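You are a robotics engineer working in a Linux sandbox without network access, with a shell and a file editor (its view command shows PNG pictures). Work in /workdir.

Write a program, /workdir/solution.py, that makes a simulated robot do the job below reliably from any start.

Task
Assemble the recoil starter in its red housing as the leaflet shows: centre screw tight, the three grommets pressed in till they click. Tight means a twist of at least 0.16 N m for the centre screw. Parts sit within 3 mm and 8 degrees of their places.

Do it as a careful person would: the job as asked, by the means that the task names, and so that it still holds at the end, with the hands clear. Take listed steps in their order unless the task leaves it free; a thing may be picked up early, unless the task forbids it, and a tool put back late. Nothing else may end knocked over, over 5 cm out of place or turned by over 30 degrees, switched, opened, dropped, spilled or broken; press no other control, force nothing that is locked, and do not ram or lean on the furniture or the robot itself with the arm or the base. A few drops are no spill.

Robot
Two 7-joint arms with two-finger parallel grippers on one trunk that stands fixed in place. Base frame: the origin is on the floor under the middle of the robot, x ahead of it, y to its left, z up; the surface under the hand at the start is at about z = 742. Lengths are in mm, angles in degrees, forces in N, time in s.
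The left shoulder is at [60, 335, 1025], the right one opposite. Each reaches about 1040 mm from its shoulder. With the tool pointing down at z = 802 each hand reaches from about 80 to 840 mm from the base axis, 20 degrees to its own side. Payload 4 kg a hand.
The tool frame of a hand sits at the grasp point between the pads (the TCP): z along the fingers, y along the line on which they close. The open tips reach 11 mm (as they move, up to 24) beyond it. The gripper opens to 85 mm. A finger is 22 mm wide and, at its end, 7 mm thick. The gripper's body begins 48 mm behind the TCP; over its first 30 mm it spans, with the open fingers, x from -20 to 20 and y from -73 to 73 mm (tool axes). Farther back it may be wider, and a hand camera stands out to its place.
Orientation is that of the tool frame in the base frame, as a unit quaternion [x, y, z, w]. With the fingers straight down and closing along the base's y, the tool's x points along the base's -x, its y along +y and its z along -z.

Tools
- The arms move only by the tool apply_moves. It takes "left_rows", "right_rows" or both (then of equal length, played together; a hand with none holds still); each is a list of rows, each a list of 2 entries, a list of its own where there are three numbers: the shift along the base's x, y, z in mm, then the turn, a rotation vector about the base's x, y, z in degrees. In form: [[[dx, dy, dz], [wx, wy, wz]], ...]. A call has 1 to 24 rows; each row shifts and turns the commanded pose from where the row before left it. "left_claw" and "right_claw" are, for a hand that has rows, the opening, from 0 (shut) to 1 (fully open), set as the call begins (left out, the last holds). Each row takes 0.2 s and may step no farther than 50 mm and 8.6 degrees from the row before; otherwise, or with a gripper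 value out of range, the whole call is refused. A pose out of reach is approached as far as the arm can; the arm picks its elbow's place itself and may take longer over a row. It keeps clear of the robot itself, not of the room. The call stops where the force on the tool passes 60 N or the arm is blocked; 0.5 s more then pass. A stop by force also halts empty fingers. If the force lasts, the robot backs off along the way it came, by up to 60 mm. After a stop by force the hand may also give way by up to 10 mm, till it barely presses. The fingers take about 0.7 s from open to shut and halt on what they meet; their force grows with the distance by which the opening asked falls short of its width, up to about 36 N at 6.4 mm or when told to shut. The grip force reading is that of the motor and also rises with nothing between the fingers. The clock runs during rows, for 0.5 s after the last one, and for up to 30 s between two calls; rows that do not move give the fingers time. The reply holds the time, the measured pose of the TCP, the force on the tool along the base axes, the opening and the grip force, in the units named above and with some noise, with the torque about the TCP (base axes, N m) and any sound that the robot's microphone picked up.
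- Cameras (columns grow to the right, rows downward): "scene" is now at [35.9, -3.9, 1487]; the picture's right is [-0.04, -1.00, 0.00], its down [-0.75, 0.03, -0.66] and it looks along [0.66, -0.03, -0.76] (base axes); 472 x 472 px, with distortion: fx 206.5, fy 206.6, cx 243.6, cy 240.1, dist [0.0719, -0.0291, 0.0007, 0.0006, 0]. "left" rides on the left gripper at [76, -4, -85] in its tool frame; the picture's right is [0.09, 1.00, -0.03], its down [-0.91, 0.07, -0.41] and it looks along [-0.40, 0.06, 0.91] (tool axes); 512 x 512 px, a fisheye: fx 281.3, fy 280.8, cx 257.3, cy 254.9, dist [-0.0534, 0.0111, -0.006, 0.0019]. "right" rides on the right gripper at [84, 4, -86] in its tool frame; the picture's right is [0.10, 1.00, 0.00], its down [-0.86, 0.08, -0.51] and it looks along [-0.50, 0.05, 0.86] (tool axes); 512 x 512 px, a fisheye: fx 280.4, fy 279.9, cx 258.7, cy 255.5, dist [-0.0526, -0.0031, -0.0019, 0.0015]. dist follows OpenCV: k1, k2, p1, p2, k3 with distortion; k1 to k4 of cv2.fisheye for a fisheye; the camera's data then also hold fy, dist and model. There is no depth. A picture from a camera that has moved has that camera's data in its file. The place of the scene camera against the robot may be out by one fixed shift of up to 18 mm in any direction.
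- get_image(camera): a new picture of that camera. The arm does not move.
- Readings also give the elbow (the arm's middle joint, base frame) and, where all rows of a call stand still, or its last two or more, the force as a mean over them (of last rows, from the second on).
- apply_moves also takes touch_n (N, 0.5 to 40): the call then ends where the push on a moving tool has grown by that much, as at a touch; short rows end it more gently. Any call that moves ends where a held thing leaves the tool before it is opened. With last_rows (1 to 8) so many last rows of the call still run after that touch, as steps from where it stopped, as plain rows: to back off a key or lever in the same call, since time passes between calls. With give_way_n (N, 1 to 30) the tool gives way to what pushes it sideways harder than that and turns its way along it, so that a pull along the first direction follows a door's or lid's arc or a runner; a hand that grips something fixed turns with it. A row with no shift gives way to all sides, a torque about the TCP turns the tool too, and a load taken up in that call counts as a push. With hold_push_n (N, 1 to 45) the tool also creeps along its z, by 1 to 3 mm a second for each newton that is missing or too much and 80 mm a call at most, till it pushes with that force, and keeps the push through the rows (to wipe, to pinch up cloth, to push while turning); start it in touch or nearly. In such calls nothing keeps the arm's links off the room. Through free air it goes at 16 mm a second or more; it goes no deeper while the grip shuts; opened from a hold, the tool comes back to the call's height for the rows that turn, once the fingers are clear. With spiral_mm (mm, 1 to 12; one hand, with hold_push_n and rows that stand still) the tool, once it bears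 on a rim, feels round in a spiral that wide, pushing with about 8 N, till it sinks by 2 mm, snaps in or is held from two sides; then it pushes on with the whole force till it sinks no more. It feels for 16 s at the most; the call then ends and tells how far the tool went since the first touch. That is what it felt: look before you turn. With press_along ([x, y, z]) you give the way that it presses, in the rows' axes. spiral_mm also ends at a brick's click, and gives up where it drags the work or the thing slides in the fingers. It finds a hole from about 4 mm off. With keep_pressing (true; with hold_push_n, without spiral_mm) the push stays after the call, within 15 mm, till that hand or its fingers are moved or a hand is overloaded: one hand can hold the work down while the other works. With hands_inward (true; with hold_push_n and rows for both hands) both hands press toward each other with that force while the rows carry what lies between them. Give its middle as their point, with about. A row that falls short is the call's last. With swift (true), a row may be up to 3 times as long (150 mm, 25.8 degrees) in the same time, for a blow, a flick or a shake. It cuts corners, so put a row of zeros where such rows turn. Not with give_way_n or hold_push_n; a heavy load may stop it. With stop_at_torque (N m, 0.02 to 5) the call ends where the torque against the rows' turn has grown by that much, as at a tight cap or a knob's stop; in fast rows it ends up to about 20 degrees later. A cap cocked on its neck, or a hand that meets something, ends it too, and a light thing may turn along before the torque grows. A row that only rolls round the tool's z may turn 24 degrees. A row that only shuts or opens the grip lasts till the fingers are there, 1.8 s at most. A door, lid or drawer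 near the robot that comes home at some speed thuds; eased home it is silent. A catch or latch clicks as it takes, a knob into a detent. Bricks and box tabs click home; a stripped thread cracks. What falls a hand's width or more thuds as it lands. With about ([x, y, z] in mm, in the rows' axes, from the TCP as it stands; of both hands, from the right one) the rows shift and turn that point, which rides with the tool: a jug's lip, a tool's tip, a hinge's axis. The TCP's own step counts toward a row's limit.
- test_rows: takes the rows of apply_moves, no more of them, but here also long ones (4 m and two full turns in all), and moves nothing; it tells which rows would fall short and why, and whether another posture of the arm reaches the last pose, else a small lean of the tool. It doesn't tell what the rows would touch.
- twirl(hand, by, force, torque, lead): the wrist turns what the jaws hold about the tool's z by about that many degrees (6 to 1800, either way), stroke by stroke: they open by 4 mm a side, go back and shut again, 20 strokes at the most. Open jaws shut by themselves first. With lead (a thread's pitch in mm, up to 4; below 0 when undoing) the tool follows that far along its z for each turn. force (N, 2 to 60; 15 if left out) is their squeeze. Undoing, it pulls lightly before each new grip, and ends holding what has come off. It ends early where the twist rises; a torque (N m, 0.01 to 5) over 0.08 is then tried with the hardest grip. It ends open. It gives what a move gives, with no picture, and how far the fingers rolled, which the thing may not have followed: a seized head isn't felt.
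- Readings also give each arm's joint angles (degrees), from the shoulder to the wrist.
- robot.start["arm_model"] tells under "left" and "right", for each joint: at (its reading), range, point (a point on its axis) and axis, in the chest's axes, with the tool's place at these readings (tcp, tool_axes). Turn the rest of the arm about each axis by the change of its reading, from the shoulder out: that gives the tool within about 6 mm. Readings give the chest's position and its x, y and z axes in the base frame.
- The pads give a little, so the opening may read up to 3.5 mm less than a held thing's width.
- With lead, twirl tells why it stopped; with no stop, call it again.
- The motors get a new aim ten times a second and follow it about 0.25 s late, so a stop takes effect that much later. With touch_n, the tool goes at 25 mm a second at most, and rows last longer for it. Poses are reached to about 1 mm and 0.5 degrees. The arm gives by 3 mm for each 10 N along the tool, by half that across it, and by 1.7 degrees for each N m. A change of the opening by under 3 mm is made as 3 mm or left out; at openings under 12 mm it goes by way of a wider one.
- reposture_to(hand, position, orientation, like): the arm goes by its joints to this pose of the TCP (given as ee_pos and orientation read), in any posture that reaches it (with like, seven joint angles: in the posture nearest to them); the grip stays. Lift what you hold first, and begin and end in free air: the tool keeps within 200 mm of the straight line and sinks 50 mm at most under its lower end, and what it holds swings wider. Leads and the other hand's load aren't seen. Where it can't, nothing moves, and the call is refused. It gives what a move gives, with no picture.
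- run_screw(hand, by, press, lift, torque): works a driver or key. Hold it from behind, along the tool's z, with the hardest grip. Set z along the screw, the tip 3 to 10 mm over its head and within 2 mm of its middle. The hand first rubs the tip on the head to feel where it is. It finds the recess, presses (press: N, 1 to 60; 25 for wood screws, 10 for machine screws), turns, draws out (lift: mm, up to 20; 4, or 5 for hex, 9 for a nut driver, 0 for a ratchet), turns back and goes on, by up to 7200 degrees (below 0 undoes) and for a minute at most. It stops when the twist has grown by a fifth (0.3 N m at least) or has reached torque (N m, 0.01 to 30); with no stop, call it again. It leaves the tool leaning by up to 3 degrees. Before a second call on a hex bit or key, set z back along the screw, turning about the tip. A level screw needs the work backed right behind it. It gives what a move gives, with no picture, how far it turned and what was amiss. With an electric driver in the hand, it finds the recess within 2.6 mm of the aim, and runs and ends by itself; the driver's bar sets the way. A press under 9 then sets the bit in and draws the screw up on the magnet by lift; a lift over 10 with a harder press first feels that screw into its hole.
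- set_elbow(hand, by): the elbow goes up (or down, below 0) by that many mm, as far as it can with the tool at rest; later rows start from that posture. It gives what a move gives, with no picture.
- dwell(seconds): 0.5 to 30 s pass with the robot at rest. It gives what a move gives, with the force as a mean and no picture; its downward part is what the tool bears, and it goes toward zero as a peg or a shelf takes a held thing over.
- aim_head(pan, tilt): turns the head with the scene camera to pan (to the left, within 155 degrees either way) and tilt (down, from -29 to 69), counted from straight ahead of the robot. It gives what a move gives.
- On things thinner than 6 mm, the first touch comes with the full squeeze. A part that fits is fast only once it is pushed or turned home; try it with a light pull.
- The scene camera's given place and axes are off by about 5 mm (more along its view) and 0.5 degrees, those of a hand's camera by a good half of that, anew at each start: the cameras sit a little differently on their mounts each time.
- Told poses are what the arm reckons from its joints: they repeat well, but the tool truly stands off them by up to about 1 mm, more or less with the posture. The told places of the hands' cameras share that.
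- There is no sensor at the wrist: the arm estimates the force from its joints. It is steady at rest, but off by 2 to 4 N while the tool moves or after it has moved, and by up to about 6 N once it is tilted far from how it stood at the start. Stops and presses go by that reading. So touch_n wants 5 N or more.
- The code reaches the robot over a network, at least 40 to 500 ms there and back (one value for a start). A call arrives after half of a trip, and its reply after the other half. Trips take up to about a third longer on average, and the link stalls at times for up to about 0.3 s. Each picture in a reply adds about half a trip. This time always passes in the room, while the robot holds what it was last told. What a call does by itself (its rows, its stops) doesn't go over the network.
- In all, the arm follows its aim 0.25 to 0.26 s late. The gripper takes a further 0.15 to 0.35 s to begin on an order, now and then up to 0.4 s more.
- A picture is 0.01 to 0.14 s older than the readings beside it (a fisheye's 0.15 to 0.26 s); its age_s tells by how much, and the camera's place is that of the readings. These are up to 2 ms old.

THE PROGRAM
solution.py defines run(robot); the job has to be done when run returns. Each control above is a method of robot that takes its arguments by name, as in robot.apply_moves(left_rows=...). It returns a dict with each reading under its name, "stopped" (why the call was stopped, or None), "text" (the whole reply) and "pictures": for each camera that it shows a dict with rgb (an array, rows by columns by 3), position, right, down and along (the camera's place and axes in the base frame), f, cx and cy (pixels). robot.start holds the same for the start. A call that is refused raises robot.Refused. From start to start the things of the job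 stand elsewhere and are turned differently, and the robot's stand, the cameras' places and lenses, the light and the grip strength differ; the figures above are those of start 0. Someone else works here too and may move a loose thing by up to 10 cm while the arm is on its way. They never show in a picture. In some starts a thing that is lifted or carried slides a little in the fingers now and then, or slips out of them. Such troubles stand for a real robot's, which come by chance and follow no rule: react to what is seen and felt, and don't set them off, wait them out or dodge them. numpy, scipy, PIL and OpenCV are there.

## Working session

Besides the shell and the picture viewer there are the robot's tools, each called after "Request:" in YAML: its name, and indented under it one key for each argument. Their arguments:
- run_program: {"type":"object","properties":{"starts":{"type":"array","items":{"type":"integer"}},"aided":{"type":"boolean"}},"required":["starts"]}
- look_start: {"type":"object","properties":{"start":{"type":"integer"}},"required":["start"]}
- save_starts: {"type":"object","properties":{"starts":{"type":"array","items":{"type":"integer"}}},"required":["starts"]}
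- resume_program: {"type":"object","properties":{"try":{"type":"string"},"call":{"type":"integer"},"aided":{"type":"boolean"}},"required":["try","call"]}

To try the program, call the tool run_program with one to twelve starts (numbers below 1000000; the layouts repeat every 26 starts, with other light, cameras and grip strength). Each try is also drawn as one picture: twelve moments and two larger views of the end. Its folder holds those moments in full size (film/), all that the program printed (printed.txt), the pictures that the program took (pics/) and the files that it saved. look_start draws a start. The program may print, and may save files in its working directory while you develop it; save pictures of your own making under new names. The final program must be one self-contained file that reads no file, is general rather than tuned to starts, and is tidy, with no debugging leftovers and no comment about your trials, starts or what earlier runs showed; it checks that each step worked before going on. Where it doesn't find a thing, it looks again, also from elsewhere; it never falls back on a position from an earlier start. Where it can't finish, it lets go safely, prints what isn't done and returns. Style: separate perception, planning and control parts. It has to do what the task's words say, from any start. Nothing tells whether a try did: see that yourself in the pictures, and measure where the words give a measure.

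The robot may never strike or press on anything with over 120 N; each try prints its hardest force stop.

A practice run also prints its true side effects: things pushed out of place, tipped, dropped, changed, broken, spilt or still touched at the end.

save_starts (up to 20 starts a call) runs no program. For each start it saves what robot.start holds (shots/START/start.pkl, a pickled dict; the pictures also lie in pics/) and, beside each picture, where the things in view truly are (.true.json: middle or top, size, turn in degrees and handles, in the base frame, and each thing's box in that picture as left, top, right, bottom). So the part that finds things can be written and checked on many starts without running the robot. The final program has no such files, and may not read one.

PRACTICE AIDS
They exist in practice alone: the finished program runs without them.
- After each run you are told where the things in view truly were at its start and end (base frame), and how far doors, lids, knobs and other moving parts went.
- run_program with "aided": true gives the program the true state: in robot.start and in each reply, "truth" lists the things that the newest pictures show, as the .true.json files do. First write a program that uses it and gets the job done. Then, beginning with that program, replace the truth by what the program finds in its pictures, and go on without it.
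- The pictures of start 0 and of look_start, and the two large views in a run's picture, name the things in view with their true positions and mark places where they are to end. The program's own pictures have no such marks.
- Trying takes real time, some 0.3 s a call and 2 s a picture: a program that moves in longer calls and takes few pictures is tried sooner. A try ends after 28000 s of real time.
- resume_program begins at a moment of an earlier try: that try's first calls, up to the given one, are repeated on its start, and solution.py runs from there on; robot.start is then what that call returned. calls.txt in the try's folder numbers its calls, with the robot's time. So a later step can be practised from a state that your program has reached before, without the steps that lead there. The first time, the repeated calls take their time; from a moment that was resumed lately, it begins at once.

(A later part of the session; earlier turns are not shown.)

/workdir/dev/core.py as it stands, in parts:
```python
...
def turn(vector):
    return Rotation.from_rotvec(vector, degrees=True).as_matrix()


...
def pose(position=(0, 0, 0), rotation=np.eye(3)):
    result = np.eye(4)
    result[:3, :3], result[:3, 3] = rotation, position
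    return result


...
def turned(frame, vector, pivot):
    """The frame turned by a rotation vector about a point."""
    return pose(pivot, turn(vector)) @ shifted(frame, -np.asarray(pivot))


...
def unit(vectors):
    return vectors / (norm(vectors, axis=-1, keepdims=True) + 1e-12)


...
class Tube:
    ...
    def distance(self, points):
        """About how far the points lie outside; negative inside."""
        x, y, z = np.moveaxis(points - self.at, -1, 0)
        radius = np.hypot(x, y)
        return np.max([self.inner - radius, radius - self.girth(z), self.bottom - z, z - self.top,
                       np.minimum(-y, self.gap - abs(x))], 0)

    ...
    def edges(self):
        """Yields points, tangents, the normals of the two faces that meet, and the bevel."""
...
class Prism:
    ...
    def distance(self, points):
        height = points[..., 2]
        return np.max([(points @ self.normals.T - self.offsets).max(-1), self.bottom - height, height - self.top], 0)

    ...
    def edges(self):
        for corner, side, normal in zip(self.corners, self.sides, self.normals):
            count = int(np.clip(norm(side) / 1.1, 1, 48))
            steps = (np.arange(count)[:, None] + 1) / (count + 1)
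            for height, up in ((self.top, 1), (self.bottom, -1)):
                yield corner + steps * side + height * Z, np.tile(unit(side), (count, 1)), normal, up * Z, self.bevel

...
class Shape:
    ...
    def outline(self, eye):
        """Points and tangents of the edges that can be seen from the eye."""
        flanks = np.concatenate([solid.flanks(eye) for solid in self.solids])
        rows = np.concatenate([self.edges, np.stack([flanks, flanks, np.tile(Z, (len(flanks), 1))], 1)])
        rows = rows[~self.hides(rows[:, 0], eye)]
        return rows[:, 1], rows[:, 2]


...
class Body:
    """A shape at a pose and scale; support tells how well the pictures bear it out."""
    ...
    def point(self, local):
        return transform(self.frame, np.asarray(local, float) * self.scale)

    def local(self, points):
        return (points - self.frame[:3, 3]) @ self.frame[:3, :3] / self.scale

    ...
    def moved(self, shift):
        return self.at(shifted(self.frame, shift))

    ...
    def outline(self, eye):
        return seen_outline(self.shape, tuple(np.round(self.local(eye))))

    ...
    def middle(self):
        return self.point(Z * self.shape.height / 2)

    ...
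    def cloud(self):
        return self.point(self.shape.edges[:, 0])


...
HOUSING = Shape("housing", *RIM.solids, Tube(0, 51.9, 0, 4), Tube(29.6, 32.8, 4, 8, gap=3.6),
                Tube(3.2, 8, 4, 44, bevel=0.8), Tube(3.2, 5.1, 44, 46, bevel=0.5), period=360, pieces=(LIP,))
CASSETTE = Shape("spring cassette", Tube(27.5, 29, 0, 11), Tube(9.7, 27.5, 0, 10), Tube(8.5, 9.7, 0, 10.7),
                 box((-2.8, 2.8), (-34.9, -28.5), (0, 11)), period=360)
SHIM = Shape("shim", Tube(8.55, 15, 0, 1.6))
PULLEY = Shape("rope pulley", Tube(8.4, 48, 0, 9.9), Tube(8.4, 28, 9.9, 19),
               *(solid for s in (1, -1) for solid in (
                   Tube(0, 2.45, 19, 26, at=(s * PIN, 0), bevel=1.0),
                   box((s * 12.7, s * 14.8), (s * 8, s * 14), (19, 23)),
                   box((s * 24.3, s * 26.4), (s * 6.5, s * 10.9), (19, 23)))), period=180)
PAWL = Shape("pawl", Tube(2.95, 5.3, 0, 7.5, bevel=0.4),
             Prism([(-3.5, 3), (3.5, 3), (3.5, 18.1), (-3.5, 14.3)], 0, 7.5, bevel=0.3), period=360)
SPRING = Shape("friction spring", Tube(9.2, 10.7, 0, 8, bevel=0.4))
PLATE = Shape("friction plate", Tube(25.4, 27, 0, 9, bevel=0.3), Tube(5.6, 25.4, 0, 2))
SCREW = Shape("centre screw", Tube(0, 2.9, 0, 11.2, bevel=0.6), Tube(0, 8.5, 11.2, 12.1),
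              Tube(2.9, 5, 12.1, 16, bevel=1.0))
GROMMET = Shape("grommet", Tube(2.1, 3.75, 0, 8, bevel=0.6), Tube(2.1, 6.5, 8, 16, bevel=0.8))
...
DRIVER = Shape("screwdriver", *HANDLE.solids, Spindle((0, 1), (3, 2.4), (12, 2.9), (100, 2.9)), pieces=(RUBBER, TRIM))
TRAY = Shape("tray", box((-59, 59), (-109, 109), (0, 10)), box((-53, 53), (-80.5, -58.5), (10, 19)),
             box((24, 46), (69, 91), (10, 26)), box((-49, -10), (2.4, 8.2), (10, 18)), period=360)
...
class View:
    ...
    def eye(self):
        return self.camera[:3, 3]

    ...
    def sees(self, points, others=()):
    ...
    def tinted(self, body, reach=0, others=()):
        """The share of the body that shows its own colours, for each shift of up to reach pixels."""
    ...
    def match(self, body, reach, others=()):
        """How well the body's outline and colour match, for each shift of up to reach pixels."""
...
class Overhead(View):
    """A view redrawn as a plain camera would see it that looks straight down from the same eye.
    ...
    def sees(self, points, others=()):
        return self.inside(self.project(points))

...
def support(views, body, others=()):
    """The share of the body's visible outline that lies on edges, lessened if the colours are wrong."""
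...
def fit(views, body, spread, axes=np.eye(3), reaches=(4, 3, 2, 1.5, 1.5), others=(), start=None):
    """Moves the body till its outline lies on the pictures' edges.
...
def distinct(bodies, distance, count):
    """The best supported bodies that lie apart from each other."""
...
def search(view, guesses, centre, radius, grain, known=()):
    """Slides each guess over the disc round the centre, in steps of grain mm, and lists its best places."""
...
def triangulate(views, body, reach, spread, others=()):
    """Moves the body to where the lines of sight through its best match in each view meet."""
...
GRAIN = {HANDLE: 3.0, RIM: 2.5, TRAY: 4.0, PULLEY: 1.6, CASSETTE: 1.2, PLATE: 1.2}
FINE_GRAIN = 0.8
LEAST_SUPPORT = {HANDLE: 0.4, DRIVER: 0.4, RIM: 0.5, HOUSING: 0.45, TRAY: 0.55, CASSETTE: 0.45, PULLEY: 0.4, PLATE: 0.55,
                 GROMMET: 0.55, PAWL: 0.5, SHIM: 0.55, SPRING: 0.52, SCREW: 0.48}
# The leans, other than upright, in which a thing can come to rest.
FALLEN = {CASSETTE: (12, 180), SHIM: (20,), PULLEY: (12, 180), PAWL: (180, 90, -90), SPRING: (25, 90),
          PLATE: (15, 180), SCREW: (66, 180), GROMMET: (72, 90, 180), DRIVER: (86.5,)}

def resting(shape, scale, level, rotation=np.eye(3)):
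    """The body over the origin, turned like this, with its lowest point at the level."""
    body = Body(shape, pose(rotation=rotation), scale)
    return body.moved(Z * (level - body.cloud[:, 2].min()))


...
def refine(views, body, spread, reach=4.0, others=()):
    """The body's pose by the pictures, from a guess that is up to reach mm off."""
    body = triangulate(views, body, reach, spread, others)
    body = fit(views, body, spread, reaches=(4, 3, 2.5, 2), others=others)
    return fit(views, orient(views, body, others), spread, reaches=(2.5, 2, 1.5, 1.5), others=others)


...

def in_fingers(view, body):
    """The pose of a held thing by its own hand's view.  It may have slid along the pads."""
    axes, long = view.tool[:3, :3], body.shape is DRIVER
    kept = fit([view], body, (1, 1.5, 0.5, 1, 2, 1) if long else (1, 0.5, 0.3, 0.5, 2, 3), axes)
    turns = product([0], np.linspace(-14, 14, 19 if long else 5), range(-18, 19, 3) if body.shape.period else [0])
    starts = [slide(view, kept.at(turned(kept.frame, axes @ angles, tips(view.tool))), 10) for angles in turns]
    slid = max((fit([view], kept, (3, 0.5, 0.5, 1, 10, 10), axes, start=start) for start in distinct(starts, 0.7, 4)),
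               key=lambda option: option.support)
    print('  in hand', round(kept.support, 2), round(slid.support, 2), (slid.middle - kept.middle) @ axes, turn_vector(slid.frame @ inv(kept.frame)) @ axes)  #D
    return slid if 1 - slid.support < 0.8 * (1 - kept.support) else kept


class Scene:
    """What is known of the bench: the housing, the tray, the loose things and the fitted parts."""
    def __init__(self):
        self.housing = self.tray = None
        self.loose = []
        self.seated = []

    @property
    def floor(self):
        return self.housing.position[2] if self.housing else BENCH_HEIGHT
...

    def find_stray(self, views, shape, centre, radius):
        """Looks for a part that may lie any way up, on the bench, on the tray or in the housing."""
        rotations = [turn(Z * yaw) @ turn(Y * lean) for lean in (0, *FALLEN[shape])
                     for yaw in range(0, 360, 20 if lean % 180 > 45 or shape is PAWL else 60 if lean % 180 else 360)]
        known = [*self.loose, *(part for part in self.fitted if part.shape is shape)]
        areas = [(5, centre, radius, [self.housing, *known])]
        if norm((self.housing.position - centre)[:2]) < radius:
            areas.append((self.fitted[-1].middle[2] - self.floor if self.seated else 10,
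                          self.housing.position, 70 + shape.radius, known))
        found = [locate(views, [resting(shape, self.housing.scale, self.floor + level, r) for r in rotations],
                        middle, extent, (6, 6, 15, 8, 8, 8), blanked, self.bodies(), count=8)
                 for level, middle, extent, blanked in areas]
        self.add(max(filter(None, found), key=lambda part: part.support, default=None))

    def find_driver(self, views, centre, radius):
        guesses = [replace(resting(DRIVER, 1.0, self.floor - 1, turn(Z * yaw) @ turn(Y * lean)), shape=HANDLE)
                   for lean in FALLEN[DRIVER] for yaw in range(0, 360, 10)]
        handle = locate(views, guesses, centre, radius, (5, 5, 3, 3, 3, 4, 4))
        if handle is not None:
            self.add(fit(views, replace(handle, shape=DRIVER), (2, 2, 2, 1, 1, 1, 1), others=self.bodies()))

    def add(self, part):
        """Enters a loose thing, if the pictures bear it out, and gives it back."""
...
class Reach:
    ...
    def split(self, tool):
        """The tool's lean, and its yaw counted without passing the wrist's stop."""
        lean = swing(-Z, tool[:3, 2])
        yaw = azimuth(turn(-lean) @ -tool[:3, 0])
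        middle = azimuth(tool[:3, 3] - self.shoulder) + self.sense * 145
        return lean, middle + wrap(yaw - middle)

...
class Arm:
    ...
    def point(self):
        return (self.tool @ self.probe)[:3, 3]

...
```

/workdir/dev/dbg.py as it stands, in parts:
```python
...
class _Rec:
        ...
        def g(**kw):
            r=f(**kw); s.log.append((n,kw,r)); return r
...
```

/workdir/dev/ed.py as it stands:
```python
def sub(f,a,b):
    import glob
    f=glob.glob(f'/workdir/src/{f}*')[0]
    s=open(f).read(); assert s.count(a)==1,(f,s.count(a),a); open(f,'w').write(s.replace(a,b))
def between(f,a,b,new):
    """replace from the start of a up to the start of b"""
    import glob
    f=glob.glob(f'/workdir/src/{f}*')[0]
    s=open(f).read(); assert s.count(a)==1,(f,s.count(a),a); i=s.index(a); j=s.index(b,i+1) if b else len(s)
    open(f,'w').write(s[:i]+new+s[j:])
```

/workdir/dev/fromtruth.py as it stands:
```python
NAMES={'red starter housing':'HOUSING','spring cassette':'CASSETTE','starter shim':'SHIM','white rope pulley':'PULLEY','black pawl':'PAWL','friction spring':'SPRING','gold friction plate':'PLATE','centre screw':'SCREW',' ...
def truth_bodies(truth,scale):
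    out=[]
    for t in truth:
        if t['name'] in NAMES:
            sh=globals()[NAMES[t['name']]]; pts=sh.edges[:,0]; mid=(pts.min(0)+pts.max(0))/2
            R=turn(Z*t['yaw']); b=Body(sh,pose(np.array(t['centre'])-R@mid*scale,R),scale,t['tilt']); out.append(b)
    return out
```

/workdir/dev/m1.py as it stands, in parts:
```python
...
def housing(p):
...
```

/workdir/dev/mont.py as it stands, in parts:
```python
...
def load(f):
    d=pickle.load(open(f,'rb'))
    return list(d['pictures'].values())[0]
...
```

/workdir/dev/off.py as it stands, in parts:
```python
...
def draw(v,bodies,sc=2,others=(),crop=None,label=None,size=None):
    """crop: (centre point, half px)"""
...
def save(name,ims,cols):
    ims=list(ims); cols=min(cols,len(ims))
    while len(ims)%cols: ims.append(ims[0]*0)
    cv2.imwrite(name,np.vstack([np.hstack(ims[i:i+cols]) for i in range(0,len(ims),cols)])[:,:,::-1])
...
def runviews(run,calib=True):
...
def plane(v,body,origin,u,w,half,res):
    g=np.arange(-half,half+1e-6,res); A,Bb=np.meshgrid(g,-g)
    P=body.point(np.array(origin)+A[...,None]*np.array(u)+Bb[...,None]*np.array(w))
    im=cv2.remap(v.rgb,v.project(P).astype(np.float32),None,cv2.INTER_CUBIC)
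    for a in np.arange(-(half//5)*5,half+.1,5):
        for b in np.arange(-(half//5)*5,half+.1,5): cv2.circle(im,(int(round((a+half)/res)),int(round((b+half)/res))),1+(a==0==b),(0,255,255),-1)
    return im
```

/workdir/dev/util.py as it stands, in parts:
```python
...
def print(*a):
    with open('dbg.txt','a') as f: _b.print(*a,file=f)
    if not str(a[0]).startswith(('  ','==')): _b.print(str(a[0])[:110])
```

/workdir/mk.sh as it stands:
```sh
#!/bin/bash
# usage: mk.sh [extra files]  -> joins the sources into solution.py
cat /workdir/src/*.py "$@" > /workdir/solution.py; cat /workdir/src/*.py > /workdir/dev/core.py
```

Request:
run_program:
  starts: [1,2,7,8]
  aided: true

```text
start 1: the program ran to its end; ended at 502 s after 258 calls; force stops 0; side effects: none; picture: runs/025_start1/film.png
truly, at the start (base frame, mm): red starter housing middle [540.0, 53.0, 762.0], turned -114.0 degrees; spring cassette middle [534.0, 364.0, 745.0], turned -40.0 degrees; starter shim middle [590.0, -65.0, 756.0], turned -86.0 degrees; white rope pulley middle [619.0, 250.0, 752.0], turned -99.0 degrees; black pawl middle [681.0, -50.0, 753.0], turned 9.0 degrees; black pawl middle [638.0, -84.0, 753.0], turned -15.0 degrees; friction spring middle [609.0, -111.0, 753.0], turned -121.0 degrees; gold friction plate middle [489.0, 195.0, 744.0], turned -75.0 degrees; centre screw middle [676.0, -101.0, 757.0], turned -84.0 degrees; rubber grommet middle [523.0, -65.0, 758.0], turned -87.0 degrees; rubber grommet middle [509.0, -123.0, 757.0], turned -107.0 degrees; rubber grommet middle [542.0, -141.0, 757.0], turned -82.0 degrees; orange ring nut middle [619.0, -321.0, 750.0], turned -37.0 degrees; iron impeller middle [507.0, -420.0, 753.0],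 turned -41.0 degrees; red neck ring middle [598.0, -401.0, 742.0]; grey hose tail middle [724.0, -323.0, 762.0], turned -121.0 degrees
truly, at the end (base frame, mm): red starter housing middle [540.0, 53.0, 762.0], turned -114.0 degrees; spring cassette middle [530.0, 208.0, 745.0], turned -38.0 degrees; starter shim middle [589.0, -70.0, 756.0], turned -86.0 degrees; white rope pulley middle [574.0, 179.0, 759.0], turned -100.0 degrees; black pawl middle [649.0, 71.0, 743.0], turned 128.0 degrees; black pawl middle [539.0, -9.0, 743.0], turned -38.0 degrees; friction spring middle [568.0, -56.0, 753.0], turned 105.0 degrees; gold friction plate middle [518.0, 83.0, 761.0], turned -84.0 degrees; centre screw middle [634.0, 30.0, 745.0], turned -95.0 degrees; rubber grommet middle [588.0, -3.0, 746.0], turned -176.0 degrees; rubber grommet middle [517.0, -17.0, 746.0], turned 3.0 degrees; rubber grommet middle [552.0, -73.0, 755.0], turned -80.0 degrees; cross screwdriver middle [726.0, 45.0, 754.0], turned -74.0 degrees; iron impeller middle [507.0, -420.0, 753.0], turned -41.0 degrees; recoil starter leaflet middle [888.0, 105.0, 882.0], turned -85.0 degrees; cream diffuser middle [496.0, -566.0, 765.0], turned -31.0 degrees

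start 2: the program ran to its end; ended at 459 s after 251 calls; force stops 0; side effects: none; picture: runs/025_start2/film.png
truly, at the start (base frame, mm): red starter housing middle [578.0, -19.0, 760.0], turned -71.0 degrees; spring cassette middle [466.0, 165.0, 743.0], turned -63.0 degrees; starter shim middle [598.0, -140.0, 756.0], turned -94.0 degrees; white rope pulley middle [645.0, 183.0, 750.0], turned -89.0 degrees; black pawl middle [663.0, -120.0, 751.0], turned 7.0 degrees; black pawl middle [634.0, -118.0, 751.0], turned -4.0 degrees; friction spring middle [578.0, -185.0, 751.0], turned -103.0 degrees; gold friction plate middle [474.0, 255.0, 742.0], turned -79.0 degrees; centre screw middle [640.0, -213.0, 755.0], turned -77.0 degrees; rubber grommet middle [526.0, -118.0, 756.0], turned -94.0 degrees; rubber grommet middle [503.0, -138.0, 755.0], turned -100.0 degrees; rubber grommet middle [494.0, -198.0, 755.0], turned -76.0 degrees; orange ring nut middle [531.0, -347.0, 748.0], turned -38.0 degrees; red neck ring middle [568.0, -478.0, 741.0]; iron impeller middle [478.0, -498.0, 750.0], turned -72.0 degrees; grey hose tail middle [678.0, -474.0, 759.0], turned -140.0 degrees
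truly, at the end (base frame, mm): red starter housing middle [578.0, -19.0, 760.0], turned -71.0 degrees; spring cassette middle [525.0, 48.0, 748.0], turned -69.0 degrees; starter shim middle [620.0, -172.0, 748.0], turned -73.0 degrees; white rope pulley middle [646.0, 183.0, 750.0], turned -89.0 degrees; black pawl middle [622.0, -91.0, 741.0], turned 161.0 degrees; friction spring middle [571.0, -58.0, 748.0], turned -117.0 degrees; gold friction plate middle [540.0, 95.0, 742.0], turned -68.0 degrees; centre screw middle [609.0, -83.0, 746.0], turned 16.0 degrees; rubber grommet middle [537.0, -88.0, 746.0], turned -108.0 degrees; rubber grommet middle [505.0, -137.0, 754.0], turned 112.0 degrees; rubber grommet middle [504.0, -171.0, 755.0], turned -69.0 degrees; cross screwdriver middle [770.0, -13.0, 753.0], turned -95.0 degrees; new filter middle [607.0, 427.0, 764.0], turned -48.0 degrees; orange ring nut middle [531.0, -347.0, 748.0], turned -38.0 degrees; scrap tray middle [733.0, 446.0, 753.0], turned -81.0 degrees; iron impeller middle [478.0, -498.0, 750.0], turned -72.0 degrees

start 7: the program ran to its end; ended at 471 s after 244 calls; force stops 0; side effects: none; picture: runs/025_start7/film.png
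truly, at the start (base frame, mm): red starter housing middle [628.0, 76.0, 754.0], turned -89.0 degrees; spring cassette middle [504.0, 194.0, 737.0], turned -52.0 degrees; starter shim middle [625.0, -54.0, 750.0], turned -84.0 degrees; white rope pulley middle [669.0, 280.0, 744.0], turned -124.0 degrees; black pawl middle [696.0, -50.0, 745.0], turned 7.0 degrees; black pawl middle [658.0, -93.0, 745.0], turned 11.0 degrees; friction spring middle [594.0, -112.0, 745.0], turned -91.0 degrees; gold friction plate middle [473.0, 306.0, 736.0], turned -65.0 degrees; centre screw middle [698.0, -120.0, 753.0], turned -88.0 degrees; rubber grommet middle [553.0, -55.0, 750.0], turned -88.0 degrees; rubber grommet middle [534.0, -89.0, 749.0], turned -68.0 degrees; rubber grommet middle [540.0, -128.0, 749.0], turned -101.0 degrees; orange ring nut middle [608.0, -301.0, 742.0], turned -137.0 degrees; iron impeller middle [507.0, -398.0, 744.0], turned -56.0 degrees; red neck ring middle [688.0, -406.0, 734.0]; cross screwdriver middle [754.0, 26.0, 746.0], turned -96.0 degrees
truly, at the end (base frame, mm): red starter housing middle [628.0, 76.0, 754.0], turned -89.0 degrees; spring cassette middle [536.0, 161.0, 737.0], turned -63.0 degrees; starter shim middle [617.0, -43.0, 747.0], turned -76.0 degrees; white rope pulley middle [656.0, 217.0, 744.0], turned -125.0 degrees; black pawl middle [671.0, 19.0, 736.0], turned -137.0 degrees; black pawl middle [624.0, -60.0, 753.0], turned 70.0 degrees; friction spring middle [596.0, -55.0, 745.0], turned -65.0 degrees; gold friction plate middle [473.0, 306.0, 736.0], turned -65.0 degrees; centre screw middle [633.0, 42.0, 743.0], turned -98.0 degrees; rubber grommet middle [553.0, -12.0, 738.0], turned 149.0 degrees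; rubber grommet middle [545.0, -1.0, 739.0], turned 88.0 degrees; rubber grommet middle [488.0, -100.0, 739.0], turned -172.0 degrees; cross screwdriver middle [754.0, 26.0, 746.0], turned -96.0 degrees; recoil starter leaflet middle [903.0, 94.0, 861.0], turned -92.0 degrees; iron impeller middle [507.0, -398.0, 744.0], turned -56.0 degrees; scrap tray middle [690.0, 464.0, 748.0], turned -135.0 degrees

start 8: the program ran to its end; ended at 399 s after 222 calls; force stops 0; side effects: none; picture: runs/025_start8/film.png
truly, at the start (base frame, mm): red starter housing middle [562.0, 25.0, 753.0], turned -91.0 degrees; spring cassette middle [480.0, 181.0, 736.0], turned -66.0 degrees; starter shim middle [580.0, -123.0, 745.0], turned -87.0 degrees; white rope pulley middle [641.0, 181.0, 743.0], turned -92.0 degrees; black pawl middle [685.0, -107.0, 744.0], turned -2.0 degrees; black pawl middle [629.0, -127.0, 744.0], turned 9.0 degrees; friction spring middle [612.0, -187.0, 744.0], turned -91.0 degrees; gold friction plate middle [488.0, 260.0, 735.0], turned -100.0 degrees; centre screw middle [646.0, -179.0, 748.0], turned -91.0 degrees; rubber grommet middle [524.0, -106.0, 749.0], turned -91.0 degrees; rubber grommet middle [504.0, -135.0, 748.0], turned -103.0 degrees; rubber grommet middle [501.0, -182.0, 748.0], turned -97.0 degrees; orange ring nut middle [551.0, -355.0, 742.0], turned -84.0 degrees; iron impeller middle [463.0, -471.0, 744.0], turned -39.0 degrees; red neck ring middle [611.0, -445.0, 734.0]; grey hose tail middle [730.0, -451.0, 753.0], turned -41.0 degrees
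truly, at the end (base frame, mm): red starter housing middle [562.0, 25.0, 753.0], turned -91.0 degrees; spring cassette middle [497.0, 269.0, 736.0], turned -63.0 degrees; starter shim middle [580.0, -120.0, 745.0], turned -87.0 degrees; white rope pulley middle [630.0, 145.0, 743.0], turned -94.0 degrees; black pawl middle [586.0, 3.0, 739.0], turned -140.0 degrees; black pawl middle [625.0, -34.0, 735.0], turned -28.0 degrees; friction spring middle [598.0, -46.0, 735.0], turned -95.0 degrees; gold friction plate middle [524.0, 130.0, 735.0], turned -109.0 degrees; centre screw middle [643.0, -216.0, 736.0], turned -66.0 degrees; rubber grommet middle [566.0, -36.0, 737.0], turned 96.0 degrees; rubber grommet middle [472.0, -83.0, 737.0], turned -42.0 degrees; rubber grommet middle [464.0, -100.0, 737.0], turned -119.0 degrees; cross screwdriver middle [720.0, 27.0, 746.0], turned -81.0 degrees; iron impeller middle [463.0, -471.0, 744.0], turned -39.0 degrees; recoil starter leaflet middle [871.0, 4.0, 868.0], turned -90.0 degrees; orange ring nut middle [551.0, -355.0, 742.0], turned -84.0 degrees
```

```bash
cd /workdir; grep -h 'drop\|fail' runs/025_*/dbg.txt | sort
```

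```text
  drop centre screw [ 2. -6.] 12 0
  drop centre screw [ 20. -81.] 4 63
  drop centre screw [17. -2.] 9 180
  drop centre screw [29. 54.] 5 63
  drop friction plate [ 5. 12.] 5 0
  drop friction plate [-10.  14.] 21 34
  drop friction plate [-3. 11.] 3 0
  drop friction spring [  0. -34.] 13 180
  drop friction spring [-0. -7.] 11 14
  drop friction spring [22. 10.] 3 0
  drop grommet [ -7. -12.] 18 0
  drop grommet [ -8. -10.] 9 0
  drop grommet [ -8. -23.] 19 0
  drop grommet [ -9. -33.] 6 90
  drop grommet [-11. -61.] 17 0
  drop grommet [-12.  47.] 7 90
  drop grommet [-43.   4.] 5 90
  drop grommet [-43. -39.] 7 90
  drop grommet [12. -9.] 15 90
  drop grommet [18. 16.] 9 0
  drop grommet [24. -9.] 5 90
  drop grommet [62. 20.] 6 90
  drop pawl [  2. -21.] 4 180
  drop pawl [  7. -22.] 13 57
  drop pawl [ -8. -66.] 13 0
  drop pawl [-22. -21.] 22 151
  drop pawl [-23. -29.] 3 180
  drop pawl [16. -7.] 7 90
  drop pawl [20. -8.] 5 90
  drop rope pulley [ 5. -7.] 11 0
  drop rope pulley [ 5. 10.] 13 0
  drop rope pulley [-6. 18.] 19 9
  drop spring cassette [-24.  22.] 6 0
  drop spring cassette [-5. 14.] 5 0
  drop spring cassette [-6. -4.] 11 10
  fail matmul: Input operand 1 does not have enough dimensions (has 0, gufunc core with signature (n?,k),(k,m?)->(n?,m?) requires 1)
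  fail min() iterable argument is empty
  fail the fingers missed the shim
  fail the fingers missed the shim
  fail the fingers missed the shim
  fail the fingers missed the shim
  fail the pawl is no longer where it was
  fail the rope pulley slipped out of the fingers
  fail the spring cassette is no longer where it was
```

```bash
cd /workdir && PYTHONPATH=dev python - <<'E'
from ed import *
between('25','FALLEN = {','def resting','''FALLEN = {CASSETTE: (15, 35), SHIM: (20, 45), PULLEY: (12, 25), PAWL: (180, 90, -90), SPRING: (25, 55, 90),
          PLATE: (15, 35, 180), SCREW: (35, 63, 95, 180), GROMMET: (60, 90, 120, 180), DRIVER: (86.5,)}


''')
sub('25','''def in_fingers(''','''def evidence(views, body, others=()):
    """Like the support, but it favours the pose that explains more edges."""
    return (body.support - 0.35) * np.sqrt(sum(len(view.outline(body, others)[0]) for view in views))


def identify(views, guesses, spot, others):
    """The pose that best explains what lies at the spot, from guesses at how it is turned."""
    reach, options = 6 * GRAIN.get(guesses[0].shape, FINE_GRAIN), []
    for guess in guesses:
        body = triangulate(views, guess.moved(spot - guess.middle), reach, (6, 6, 6), others)
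        options.append(replace(body, support=np.mean([view.match(body, 1, others).max() for view in views])))
    found = [refine(views, body, (4, 4, 4, 12, 12, 12), 1, others) for body in distinct(options, 0.5, 8)]
    return max(found, key=lambda body: evidence(views, body, others))


def in_fingers(''')
between('25','    def find_stray(','    def find_driver','''    def fallen(self, shape):
        """The poses in which a part can come to rest, with its middle at the origin."""
        bodies = [Body(shape, pose(rotation=turn(Z * yaw) @ turn(Y * lean)), self.housing.scale)
                  for lean in (0, *FALLEN[shape])
                  for yaw in range(0, 360, 24 if lean % 180 > 50 or shape is PAWL else 45 if lean % 180 else 360)]
        return [body.moved(-body.middle) for body in bodies]

    def is_lying(self, views, part):
        """Tells whether the part rests on something and shows in at least two of the views."""
        gap = min(part.cloud[:, 2].min() - self.floor,
                  *(other.shape.distance(other.local(part.cloud)).min() for other in self.bodies()))
        supports = sorted(support([view], part, self.bodies()) for view in views)
        return abs(gap) < 4 and supports[-2] > 0.8 * LEAST_SUPPORT[part.shape]

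    def find_stray(self, views, shape, centre, radius):
        """Looks for a part that may lie any way up, on the bench, on the tray or in the housing."""
        guesses, grain, others = self.fallen(shape), GRAIN.get(shape, FINE_GRAIN), self.bodies()
        known = [*self.loose, *self.decoys, *(part for part in self.fitted if part.shape is shape)]
        areas = [(np.append(centre[:2], self.floor + 10), radius)]
        if norm((self.housing.position - centre)[:2]) < radius + 60:
            areas.append((self.housing.point(Z * (38 if len(self.seated) > 2 else 22)), 70))
        rough = [body for middle, extent in areas for view in views
                 for body in distinct(search(view, [guess.moved(middle) for guess in guesses], middle, extent, grain, known),
                                      3 * grain, 16)]
        rough = [fit(views, triangulate(views, body, 7 * grain, (6, 6, 12), others), (4, 4, 4, 8, 8, 8),
                     reaches=(3, 2, 1.5), others=others) for body in rough]
        spots = []
        for body in sorted(rough, key=lambda body: -evidence(views, body, others)):
            if len(spots) < 3 and all(norm(body.middle - spot) > 10 * grain for spot in spots):
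                spots.append(body.middle)
        found = [identify(views, guesses, spot, others) for spot in spots]
        print('  stray', *[(*b.middle.round().astype(int).tolist(), round(b.tilt), round(float(b.support), 2), bool(self.is_lying(views, b))) for b in found])  #D
        self.add(max((part for part in found if self.is_lying(views, part)),
                     key=lambda part: evidence(views, part, others), default=None))

''')
sub('25','''        self.seated = []

''','''        self.seated = []
        self.decoys = []

''')
E
./mk.sh; cd dev; cat > s1.py <<'E'
from off import *
import core
SH={s.name:s for s in (CASSETTE,SHIM,PULLEY,PAWL,SPRING,PLATE,SCREW,GROMMET,TRAY,HOUSING,DRIVER)}
out=[]
core.print=lambda *a: out.append(a)
ims=[]
for run in sys.argv[2].split(','):
    V,log=runviews('025_start'+run); recs=pickle.load(open(f'/workdir/runs/025_start{run}/recs.pkl','rb')); found=[]; used=[]
    for name,spot,k,bodies in recs:
        sc=Scene(); B=[Body(SH[n],f,s) for n,f,s in bodies]; sc.housing,sc.tray,sc.loose=B[0],B[1],B[2:]+found
        vs=[V[i] for i in V if i>=k][:3]; n=len(sc.loose); t0=time.time(); out.clear()
        if len(sys.argv)>3 and sys.argv[3] not in name: continue
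        sc.find_stray(vs,SH[name],spot,128)
        b=sc.loose[-1] if len(sc.loose)>n else None
        ts=[t for v in vs for t in v.truth if name in t['name'] and all(norm(t['centre']-o.middle)>9 for o in sc.loose[:n] if o.shape is SH[name])]
        t=min(ts,key=lambda t:norm((t['centre']-(b.middle if b else spot))[:2])) if ts else dict(centre=spot,tilt=-1)
        ok=b is not None and norm(t['centre']-b.middle)<9 and abs(t['tilt']-b.tilt)<12
        print(run,name[-7:],np.round(t['centre']),t['tilt'],'OK ' if ok else 'BAD',*(out[0][1:3] if ok else out[0][1:]),round(time.time()-t0))
        if b is not None and norm(t['centre']-b.middle)<9: found.append(b)
        ims.append(draw(vs[0],[b] if b else [],crop=(t['centre'],int(SH[name].radius*1.2+22)),size=200,label=run+name[-5:]+' OK'*int(ok)))
save(f'/tmp/s{sys.argv[1]}.png',ims,9)
E
export OMP_NUM_THREADS=1 OPENBLAS_NUM_THREADS=1; (python s1.py a 1,2 > /tmp/sa.txt 2>&1 & python s1.py b 7,8 > /tmp/sb.txt 2>&1; wait); cat /tmp/sa.txt /tmp/sb.txt; python -c "
import cv2,numpy as np; cv2.imwrite('/tmp/a.png',np.vstack([cv2.imread('/tmp/sa.png'),cv2.imread('/tmp/sb.png')]))"
```

```text
1 grommet [588.  -3. 746.] 90 OK  (587, -4, 746, 88, 0.58, True) (587, -4, 745, 88, 0.57, True) 18
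1 grommet [552. -64. 755.] 90 OK  (551, -64, 755, 86, 0.66, True) (492, 11, 738, 70, 0.27, False) 16
1 grommet [517. -17. 746.] 90 BAD (516, -17, 745, 93, 0.55, True) (482, 20, 756, 5, 0.4, False) (589, 42, 761, 62, 0.18, False) 17
1 e screw [634.  30. 745.] 63 BAD (473, 56, 758, 101, 0.63, False) (699, 67, 743, 51, 0.55, True) (587, 30, 760, 21, 0.42, True) 17
1  spring [568. -56. 753.] 180 BAD (568, -57, 753, 6, 0.76, True) (479, 46, 757, 104, 0.43, True) (576, 20, 759, 86, 0.5, True) 15
1 pawl [649.  71. 743.] 0 OK  (653, 75, 743, 2, 0.79, True) (572, 20, 741, 97, 0.63, True) 17
1 pawl [539.  -9. 743.] 180 OK  (542, -4, 744, 178, 0.53, True) (535, -11, 747, 90, 0.47, True) 18
1 n plate [518.  83. 761.] 34 OK  (518, 82, 761, 33, 0.74, True) (510, -49, 738, 34, 0.2, False) 12
1 assette [530. 208. 745.] 0 OK  (532, 210, 745, 1, 0.78, True) (559, -32, 741, 40, 0.58, False) 14
1  pulley [574. 179. 759.] 9 OK  (574, 178, 759, 9, 0.74, True) (494, -7, 753, 29, 0.13, False) 33
2 grommet [ 504. -171.  755.] 0 OK  (504, -171, 756, 4, 0.8, True) (559, -73, 738, 125, 0.37, False) 16
2 grommet [537. -88. 746.] 0 OK  (537, -88, 745, 3, 0.75, True) (622, 12, 765, 119, 0.29, False) 17
2 grommet [ 505. -137.  754.] 90 BAD (505, -138, 753, 86, 0.6, True) (631, -13, 754, 55, 0.49, False) (537, -88, 745, 4, 0.77, True) 16
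2 e screw [609. -83. 746.] 180 OK  (609, -83, 745, 176, 0.81, True) (609, -83, 745, 175, 0.81, True) 18
2  spring [572. -58. 748.] 14 OK  (572, -59, 747, 12, 0.75, True) (490, -141, 738, 90, 0.86, False) 15
2 pawl [622. -91. 741.] 180 OK  (623, -33, 738, 87, 0.67, False) (620, -96, 740, 177, 0.57, True) 21
2 pawl [589. -60. 750.] 57 BAD (613, 19, 760, 102, 0.47, True) (584, -98, 742, 98, 0.48, True) (602, 30, 743, 100, 0.5, False) 20
2 n plate [540.  95. 742.] 0 BAD (539, 95, 743, 16, 0.7, False) (469, 166, 745, 179, 0.69, True) (601, -52, 747, 19, 0.13, False) 12
2 assette [525.  48. 748.] 10 OK  (528, 49, 748, 10, 0.62, True) (604, -75, 752, 37, 0.22, False) 17
7 grommet [545.  -1. 739.] 180 OK  (545, -2, 739, 178, 0.81, True) (545, -2, 739, 178, 0.8, True) 16
7 grommet [553. -12. 738.] 90 OK  (552, -13, 738, 86, 0.66, True) (712, -33, 728, 58, 0.35, False) 16
7 grommet [ 488. -100.  739.] 180 OK  (488, -101, 740, 179, 0.77, True) (623, 22, 732, 117, 0.44, False) 16
7 e screw [633.  42. 743.] 0 OK  (633, 41, 743, 2, 0.77, True) (592, 23, 753, 5, 0.48, True) 18
7  spring [605. -36. 837.] -1 BAD (597, -56, 745, 1, 0.78, True) (568, 93, 750, 90, 0.58, True) (667, 46, 725, 100, 0.42, False) 15
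7 pawl [671.  19. 736.] 90 OK  (666, 14, 735, 91, 0.76, True) (666, 14, 735, 91, 0.76, True) 19
7 pawl [624. -60. 753.] 151 OK  (618, -59, 753, 154, 0.87, True) (665, 44, 734, 97, 0.63, True) 18
7 assette [536. 161. 737.] 0 OK  (540, 162, 736, 1, 0.78, True) (594, 21, 749, 26, 0.18, False) 15
7  pulley [656. 217. 744.] 0 OK  (657, 216, 744, 0, 0.63, True) (563, 37, 754, 27, 0.12, False) 33
8 grommet [ 464. -100.  737.] 90 BAD (464, -100, 737, 87, 0.6, True) (504, -135, 747, 3, 0.84, True) (606, 60, 756, 119, 0.26, False) 16
8 grommet [566. -36. 737.] 90 BAD (464, -100, 737, 90, 0.54, True) (566, -36, 737, 86, 0.44, False) (524, -25, 751, 21, 0.38, False) 16
8 grommet [ 464. -100.  737.] 90 OK  (471, -83, 737, 86, 0.6, True) (464, -100, 737, 87, 0.64, True) 16
8 e screw [ 643. -216.  736.] 63 BAD (691, -114, 738, 63, 0.35, False) (598, -10, 738, 92, 0.44, True) (679, -234, 725, 55, 0.5, False) 16
8  spring [598. -46. 735.] 0 OK  (598, -46, 734, 9, 0.64, True) (482, -95, 732, 92, 0.71, False) 14
8 pawl [625. -34. 735.] 90 OK  (630, -38, 734, 87, 0.68, True) (619, -32, 733, 86, 0.65, False) 19
8 n plate [524. 130. 735.] 0 BAD (523, 130, 735, 10, 0.74, False) (482, 181, 740, 2, 0.49, True) (646, 203, 732, 43, 0.26, False) 11
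8  pulley [630. 145. 743.] 0 OK  (629, 145, 744, 0, 0.74, True) (533, 41, 750, 24, 0.08, False) 29
```

View /tmp/a.png

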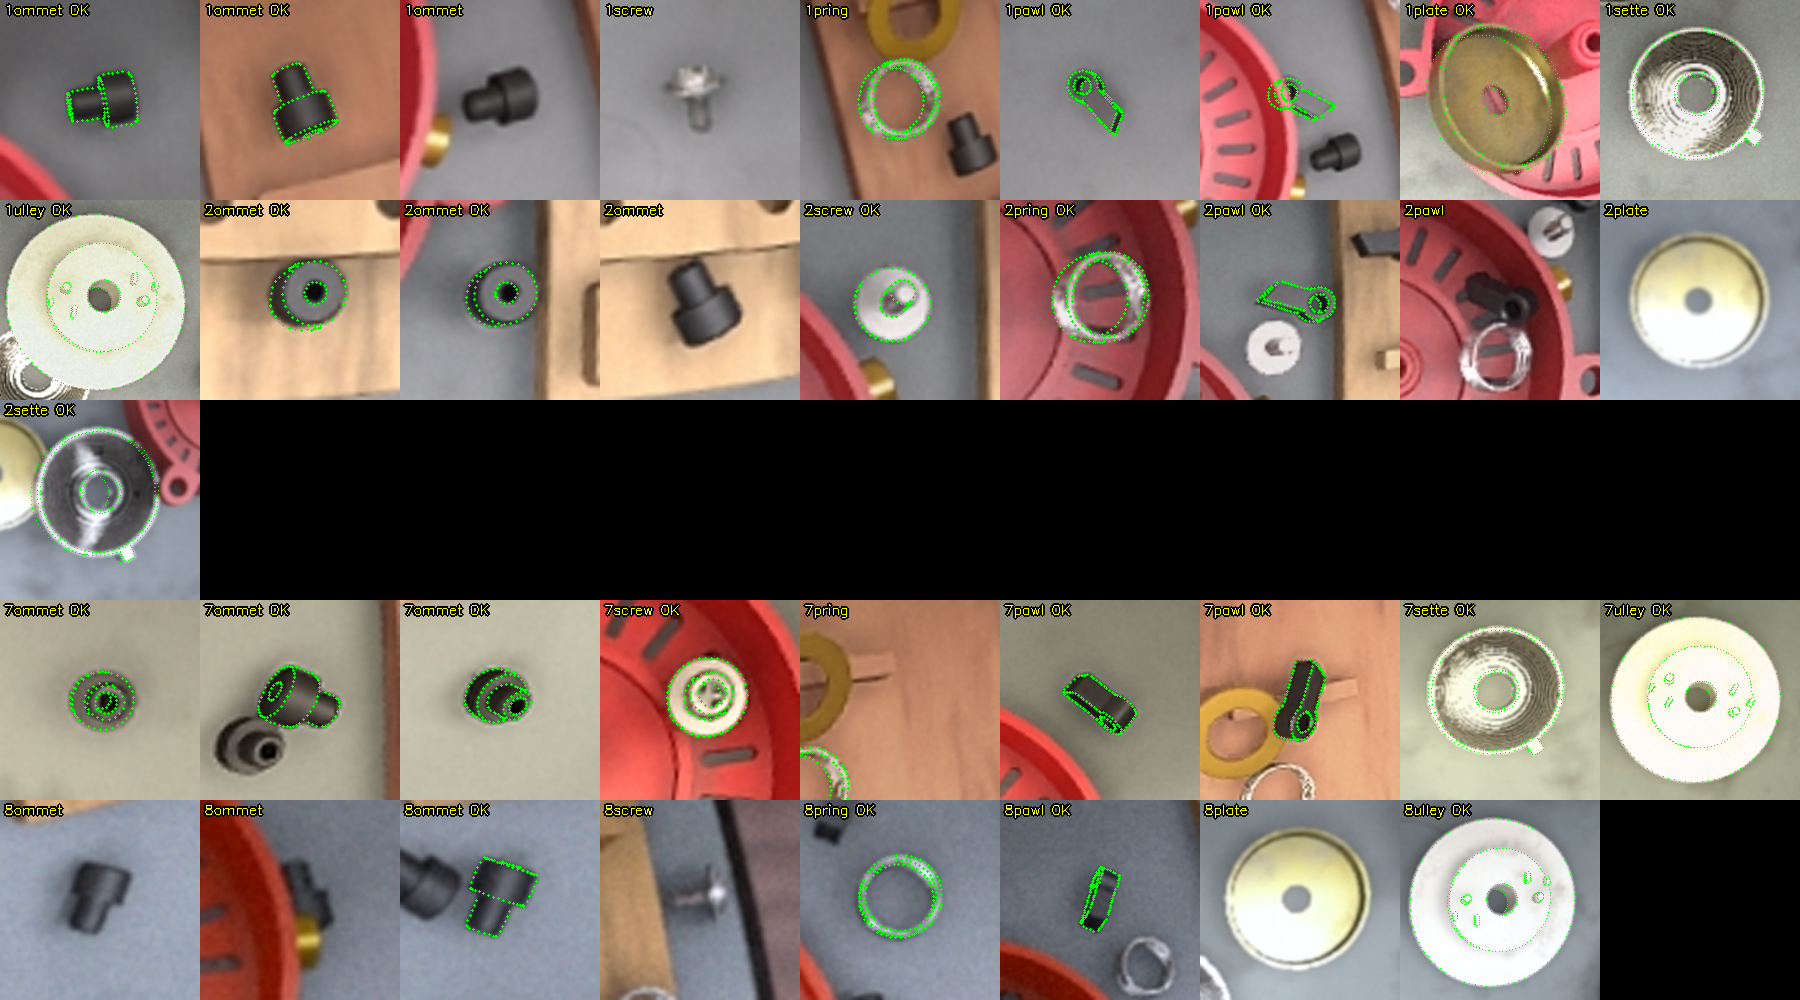

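```bash
cd /workdir/dev; cat > t1.py <<'E'
from off import *
ims=[]
sc=Scene()
for run,name,sh,p,s in (('1','centre screw',SCREW,(634,30,745),0),('8','centre screw',SCREW,(643,-216,736),0),('1','grommet',GROMMET,(551,-64,755),1)):
    V,log=runviews('025_start'+run); recs=pickle.load(open(f'/workdir/runs/025_start{run}/recs.pkl','rb'))
    r=[r for r in recs if r[0]==name][s]; vs=[V[i] for i in V if i>=r[2]][:3]; sc.housing=Body(HOUSING,r[3][0][1],r[3][0][2])
    b=identify(vs,sc.fallen(sh),np.array(p,float),[]); print(b.middle,b.tilt,b.support,b.scale)
    allv=sorted([V[i] for i in V if i>=r[2] and V[i].sees(b.middle[None])[0]],key=lambda v:norm(v.eye-b.middle)*(1+2*abs(unit(v.eye-b.middle)@b.axis)))[:2] if sh is SCREW else sorted(vs,key=lambda v:abs(unit(v.eye-b.middle)@b.axis))[:2]
    for v in allv:
        e=unit(b.local(v.eye)); u=unit(np.cross(Z,e)); print(e[2])
        ims.append(plane(v,b,(0,0,10),u,Z,15,0.1))
save('/tmp/a.png',ims,6)
E
python t1.py
```

```text
[635.64  30.08 740.28] 95.16257690557238 0.3260898 0.9668775066393638
0.1660324299740192
0.12859872718317203
[ 642.48 -215.63  741.61] 86.17361135993048 0.2824135 0.9633162052925405
0.02125977967697498
-0.18633723910072103
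[551.49 -64.06 754.95] 85.74113257420744 0.64998114 0.9668775066393638
0.21972450128379797
0.30140547949569324
```

View /tmp/a.png

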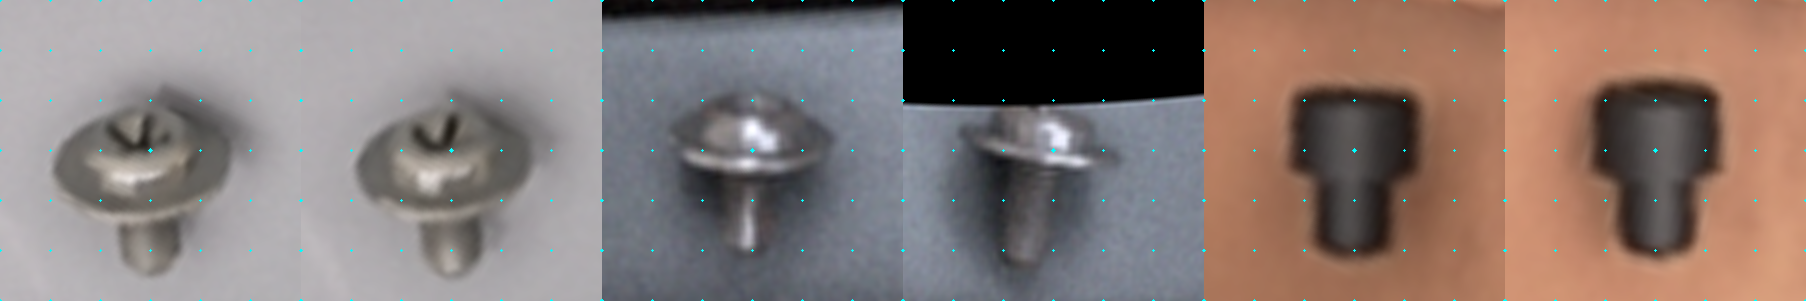

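```bash
cd /workdir/dev; cat > t1.py <<'E'
from off import *
ims=[]
for run,p,k in (('025_start1',(634,30,745),None),('025_start8',(643,-216,736),None),('022_start5',(696,-67,758),300)):
    V,log=runviews(run); sc=1.0; fl=752.9
    if k is None:
        r=[r for r in pickle.load(open(f'/workdir/runs/{run}/recs.pkl','rb')) if r[0]=='centre screw'][0]; k=r[2]; sc=r[3][0][2]; fl=r[3][0][1][2,3]
    vs=[V[i] for i in V if i>=k][:3]
    gs=[resting(SCREW,sc,fl,turn(Z*y)@turn(Y*63)) for y in range(0,360,15)]
    gs=[g.moved((np.array(p)-g.middle)*(1,1,0)) for g in gs]
    b=max((refine(vs,g,(3,3,1,1,1,8),4) for g in gs),key=lambda b:b.support)
    print(b.middle,b.tilt,b.support,[round(float(support([v],b)),2) for v in vs],[round(float(v.match(b,1).max()),2) for v in vs],[round(float(Overhead(v,(v.eye[2]-b.middle[2])/.8,[]).match(b,1).max()),2) for v in vs],[np.round(v.tinted(b),2).item() for v in vs])
    ims+=[draw(v,[b]*i,crop=(b.middle,22),size=280) for v in vs for i in (0,1)]
save('/tmp/a.png',ims,6)
E
python t1.py
```

```text
[633.69  29.51 744.96] 61.85840323442189 0.3376581 [0.36, 0.32, 0.33] [0.28, 0.22, 0.2] [0.29, 0.22, 0.19] [1.0, 1.0, 1.0]
[ 643.24 -216.62  735.72] 61.48971581701558 0.32123142 [0.24, 0.4, 0.32] [0.27, 0.24, 0.24] [0.25, 0.23, 0.26] [1.0, 1.0, 1.0]
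[695.88 -67.14 758.41] 63.34242079521101 0.37356997 [0.42, 0.31, 0.39] [0.28, 0.29, 0.28] [0.24, 0.31, 0.24] [0.95, 0.98, 0.98]
```

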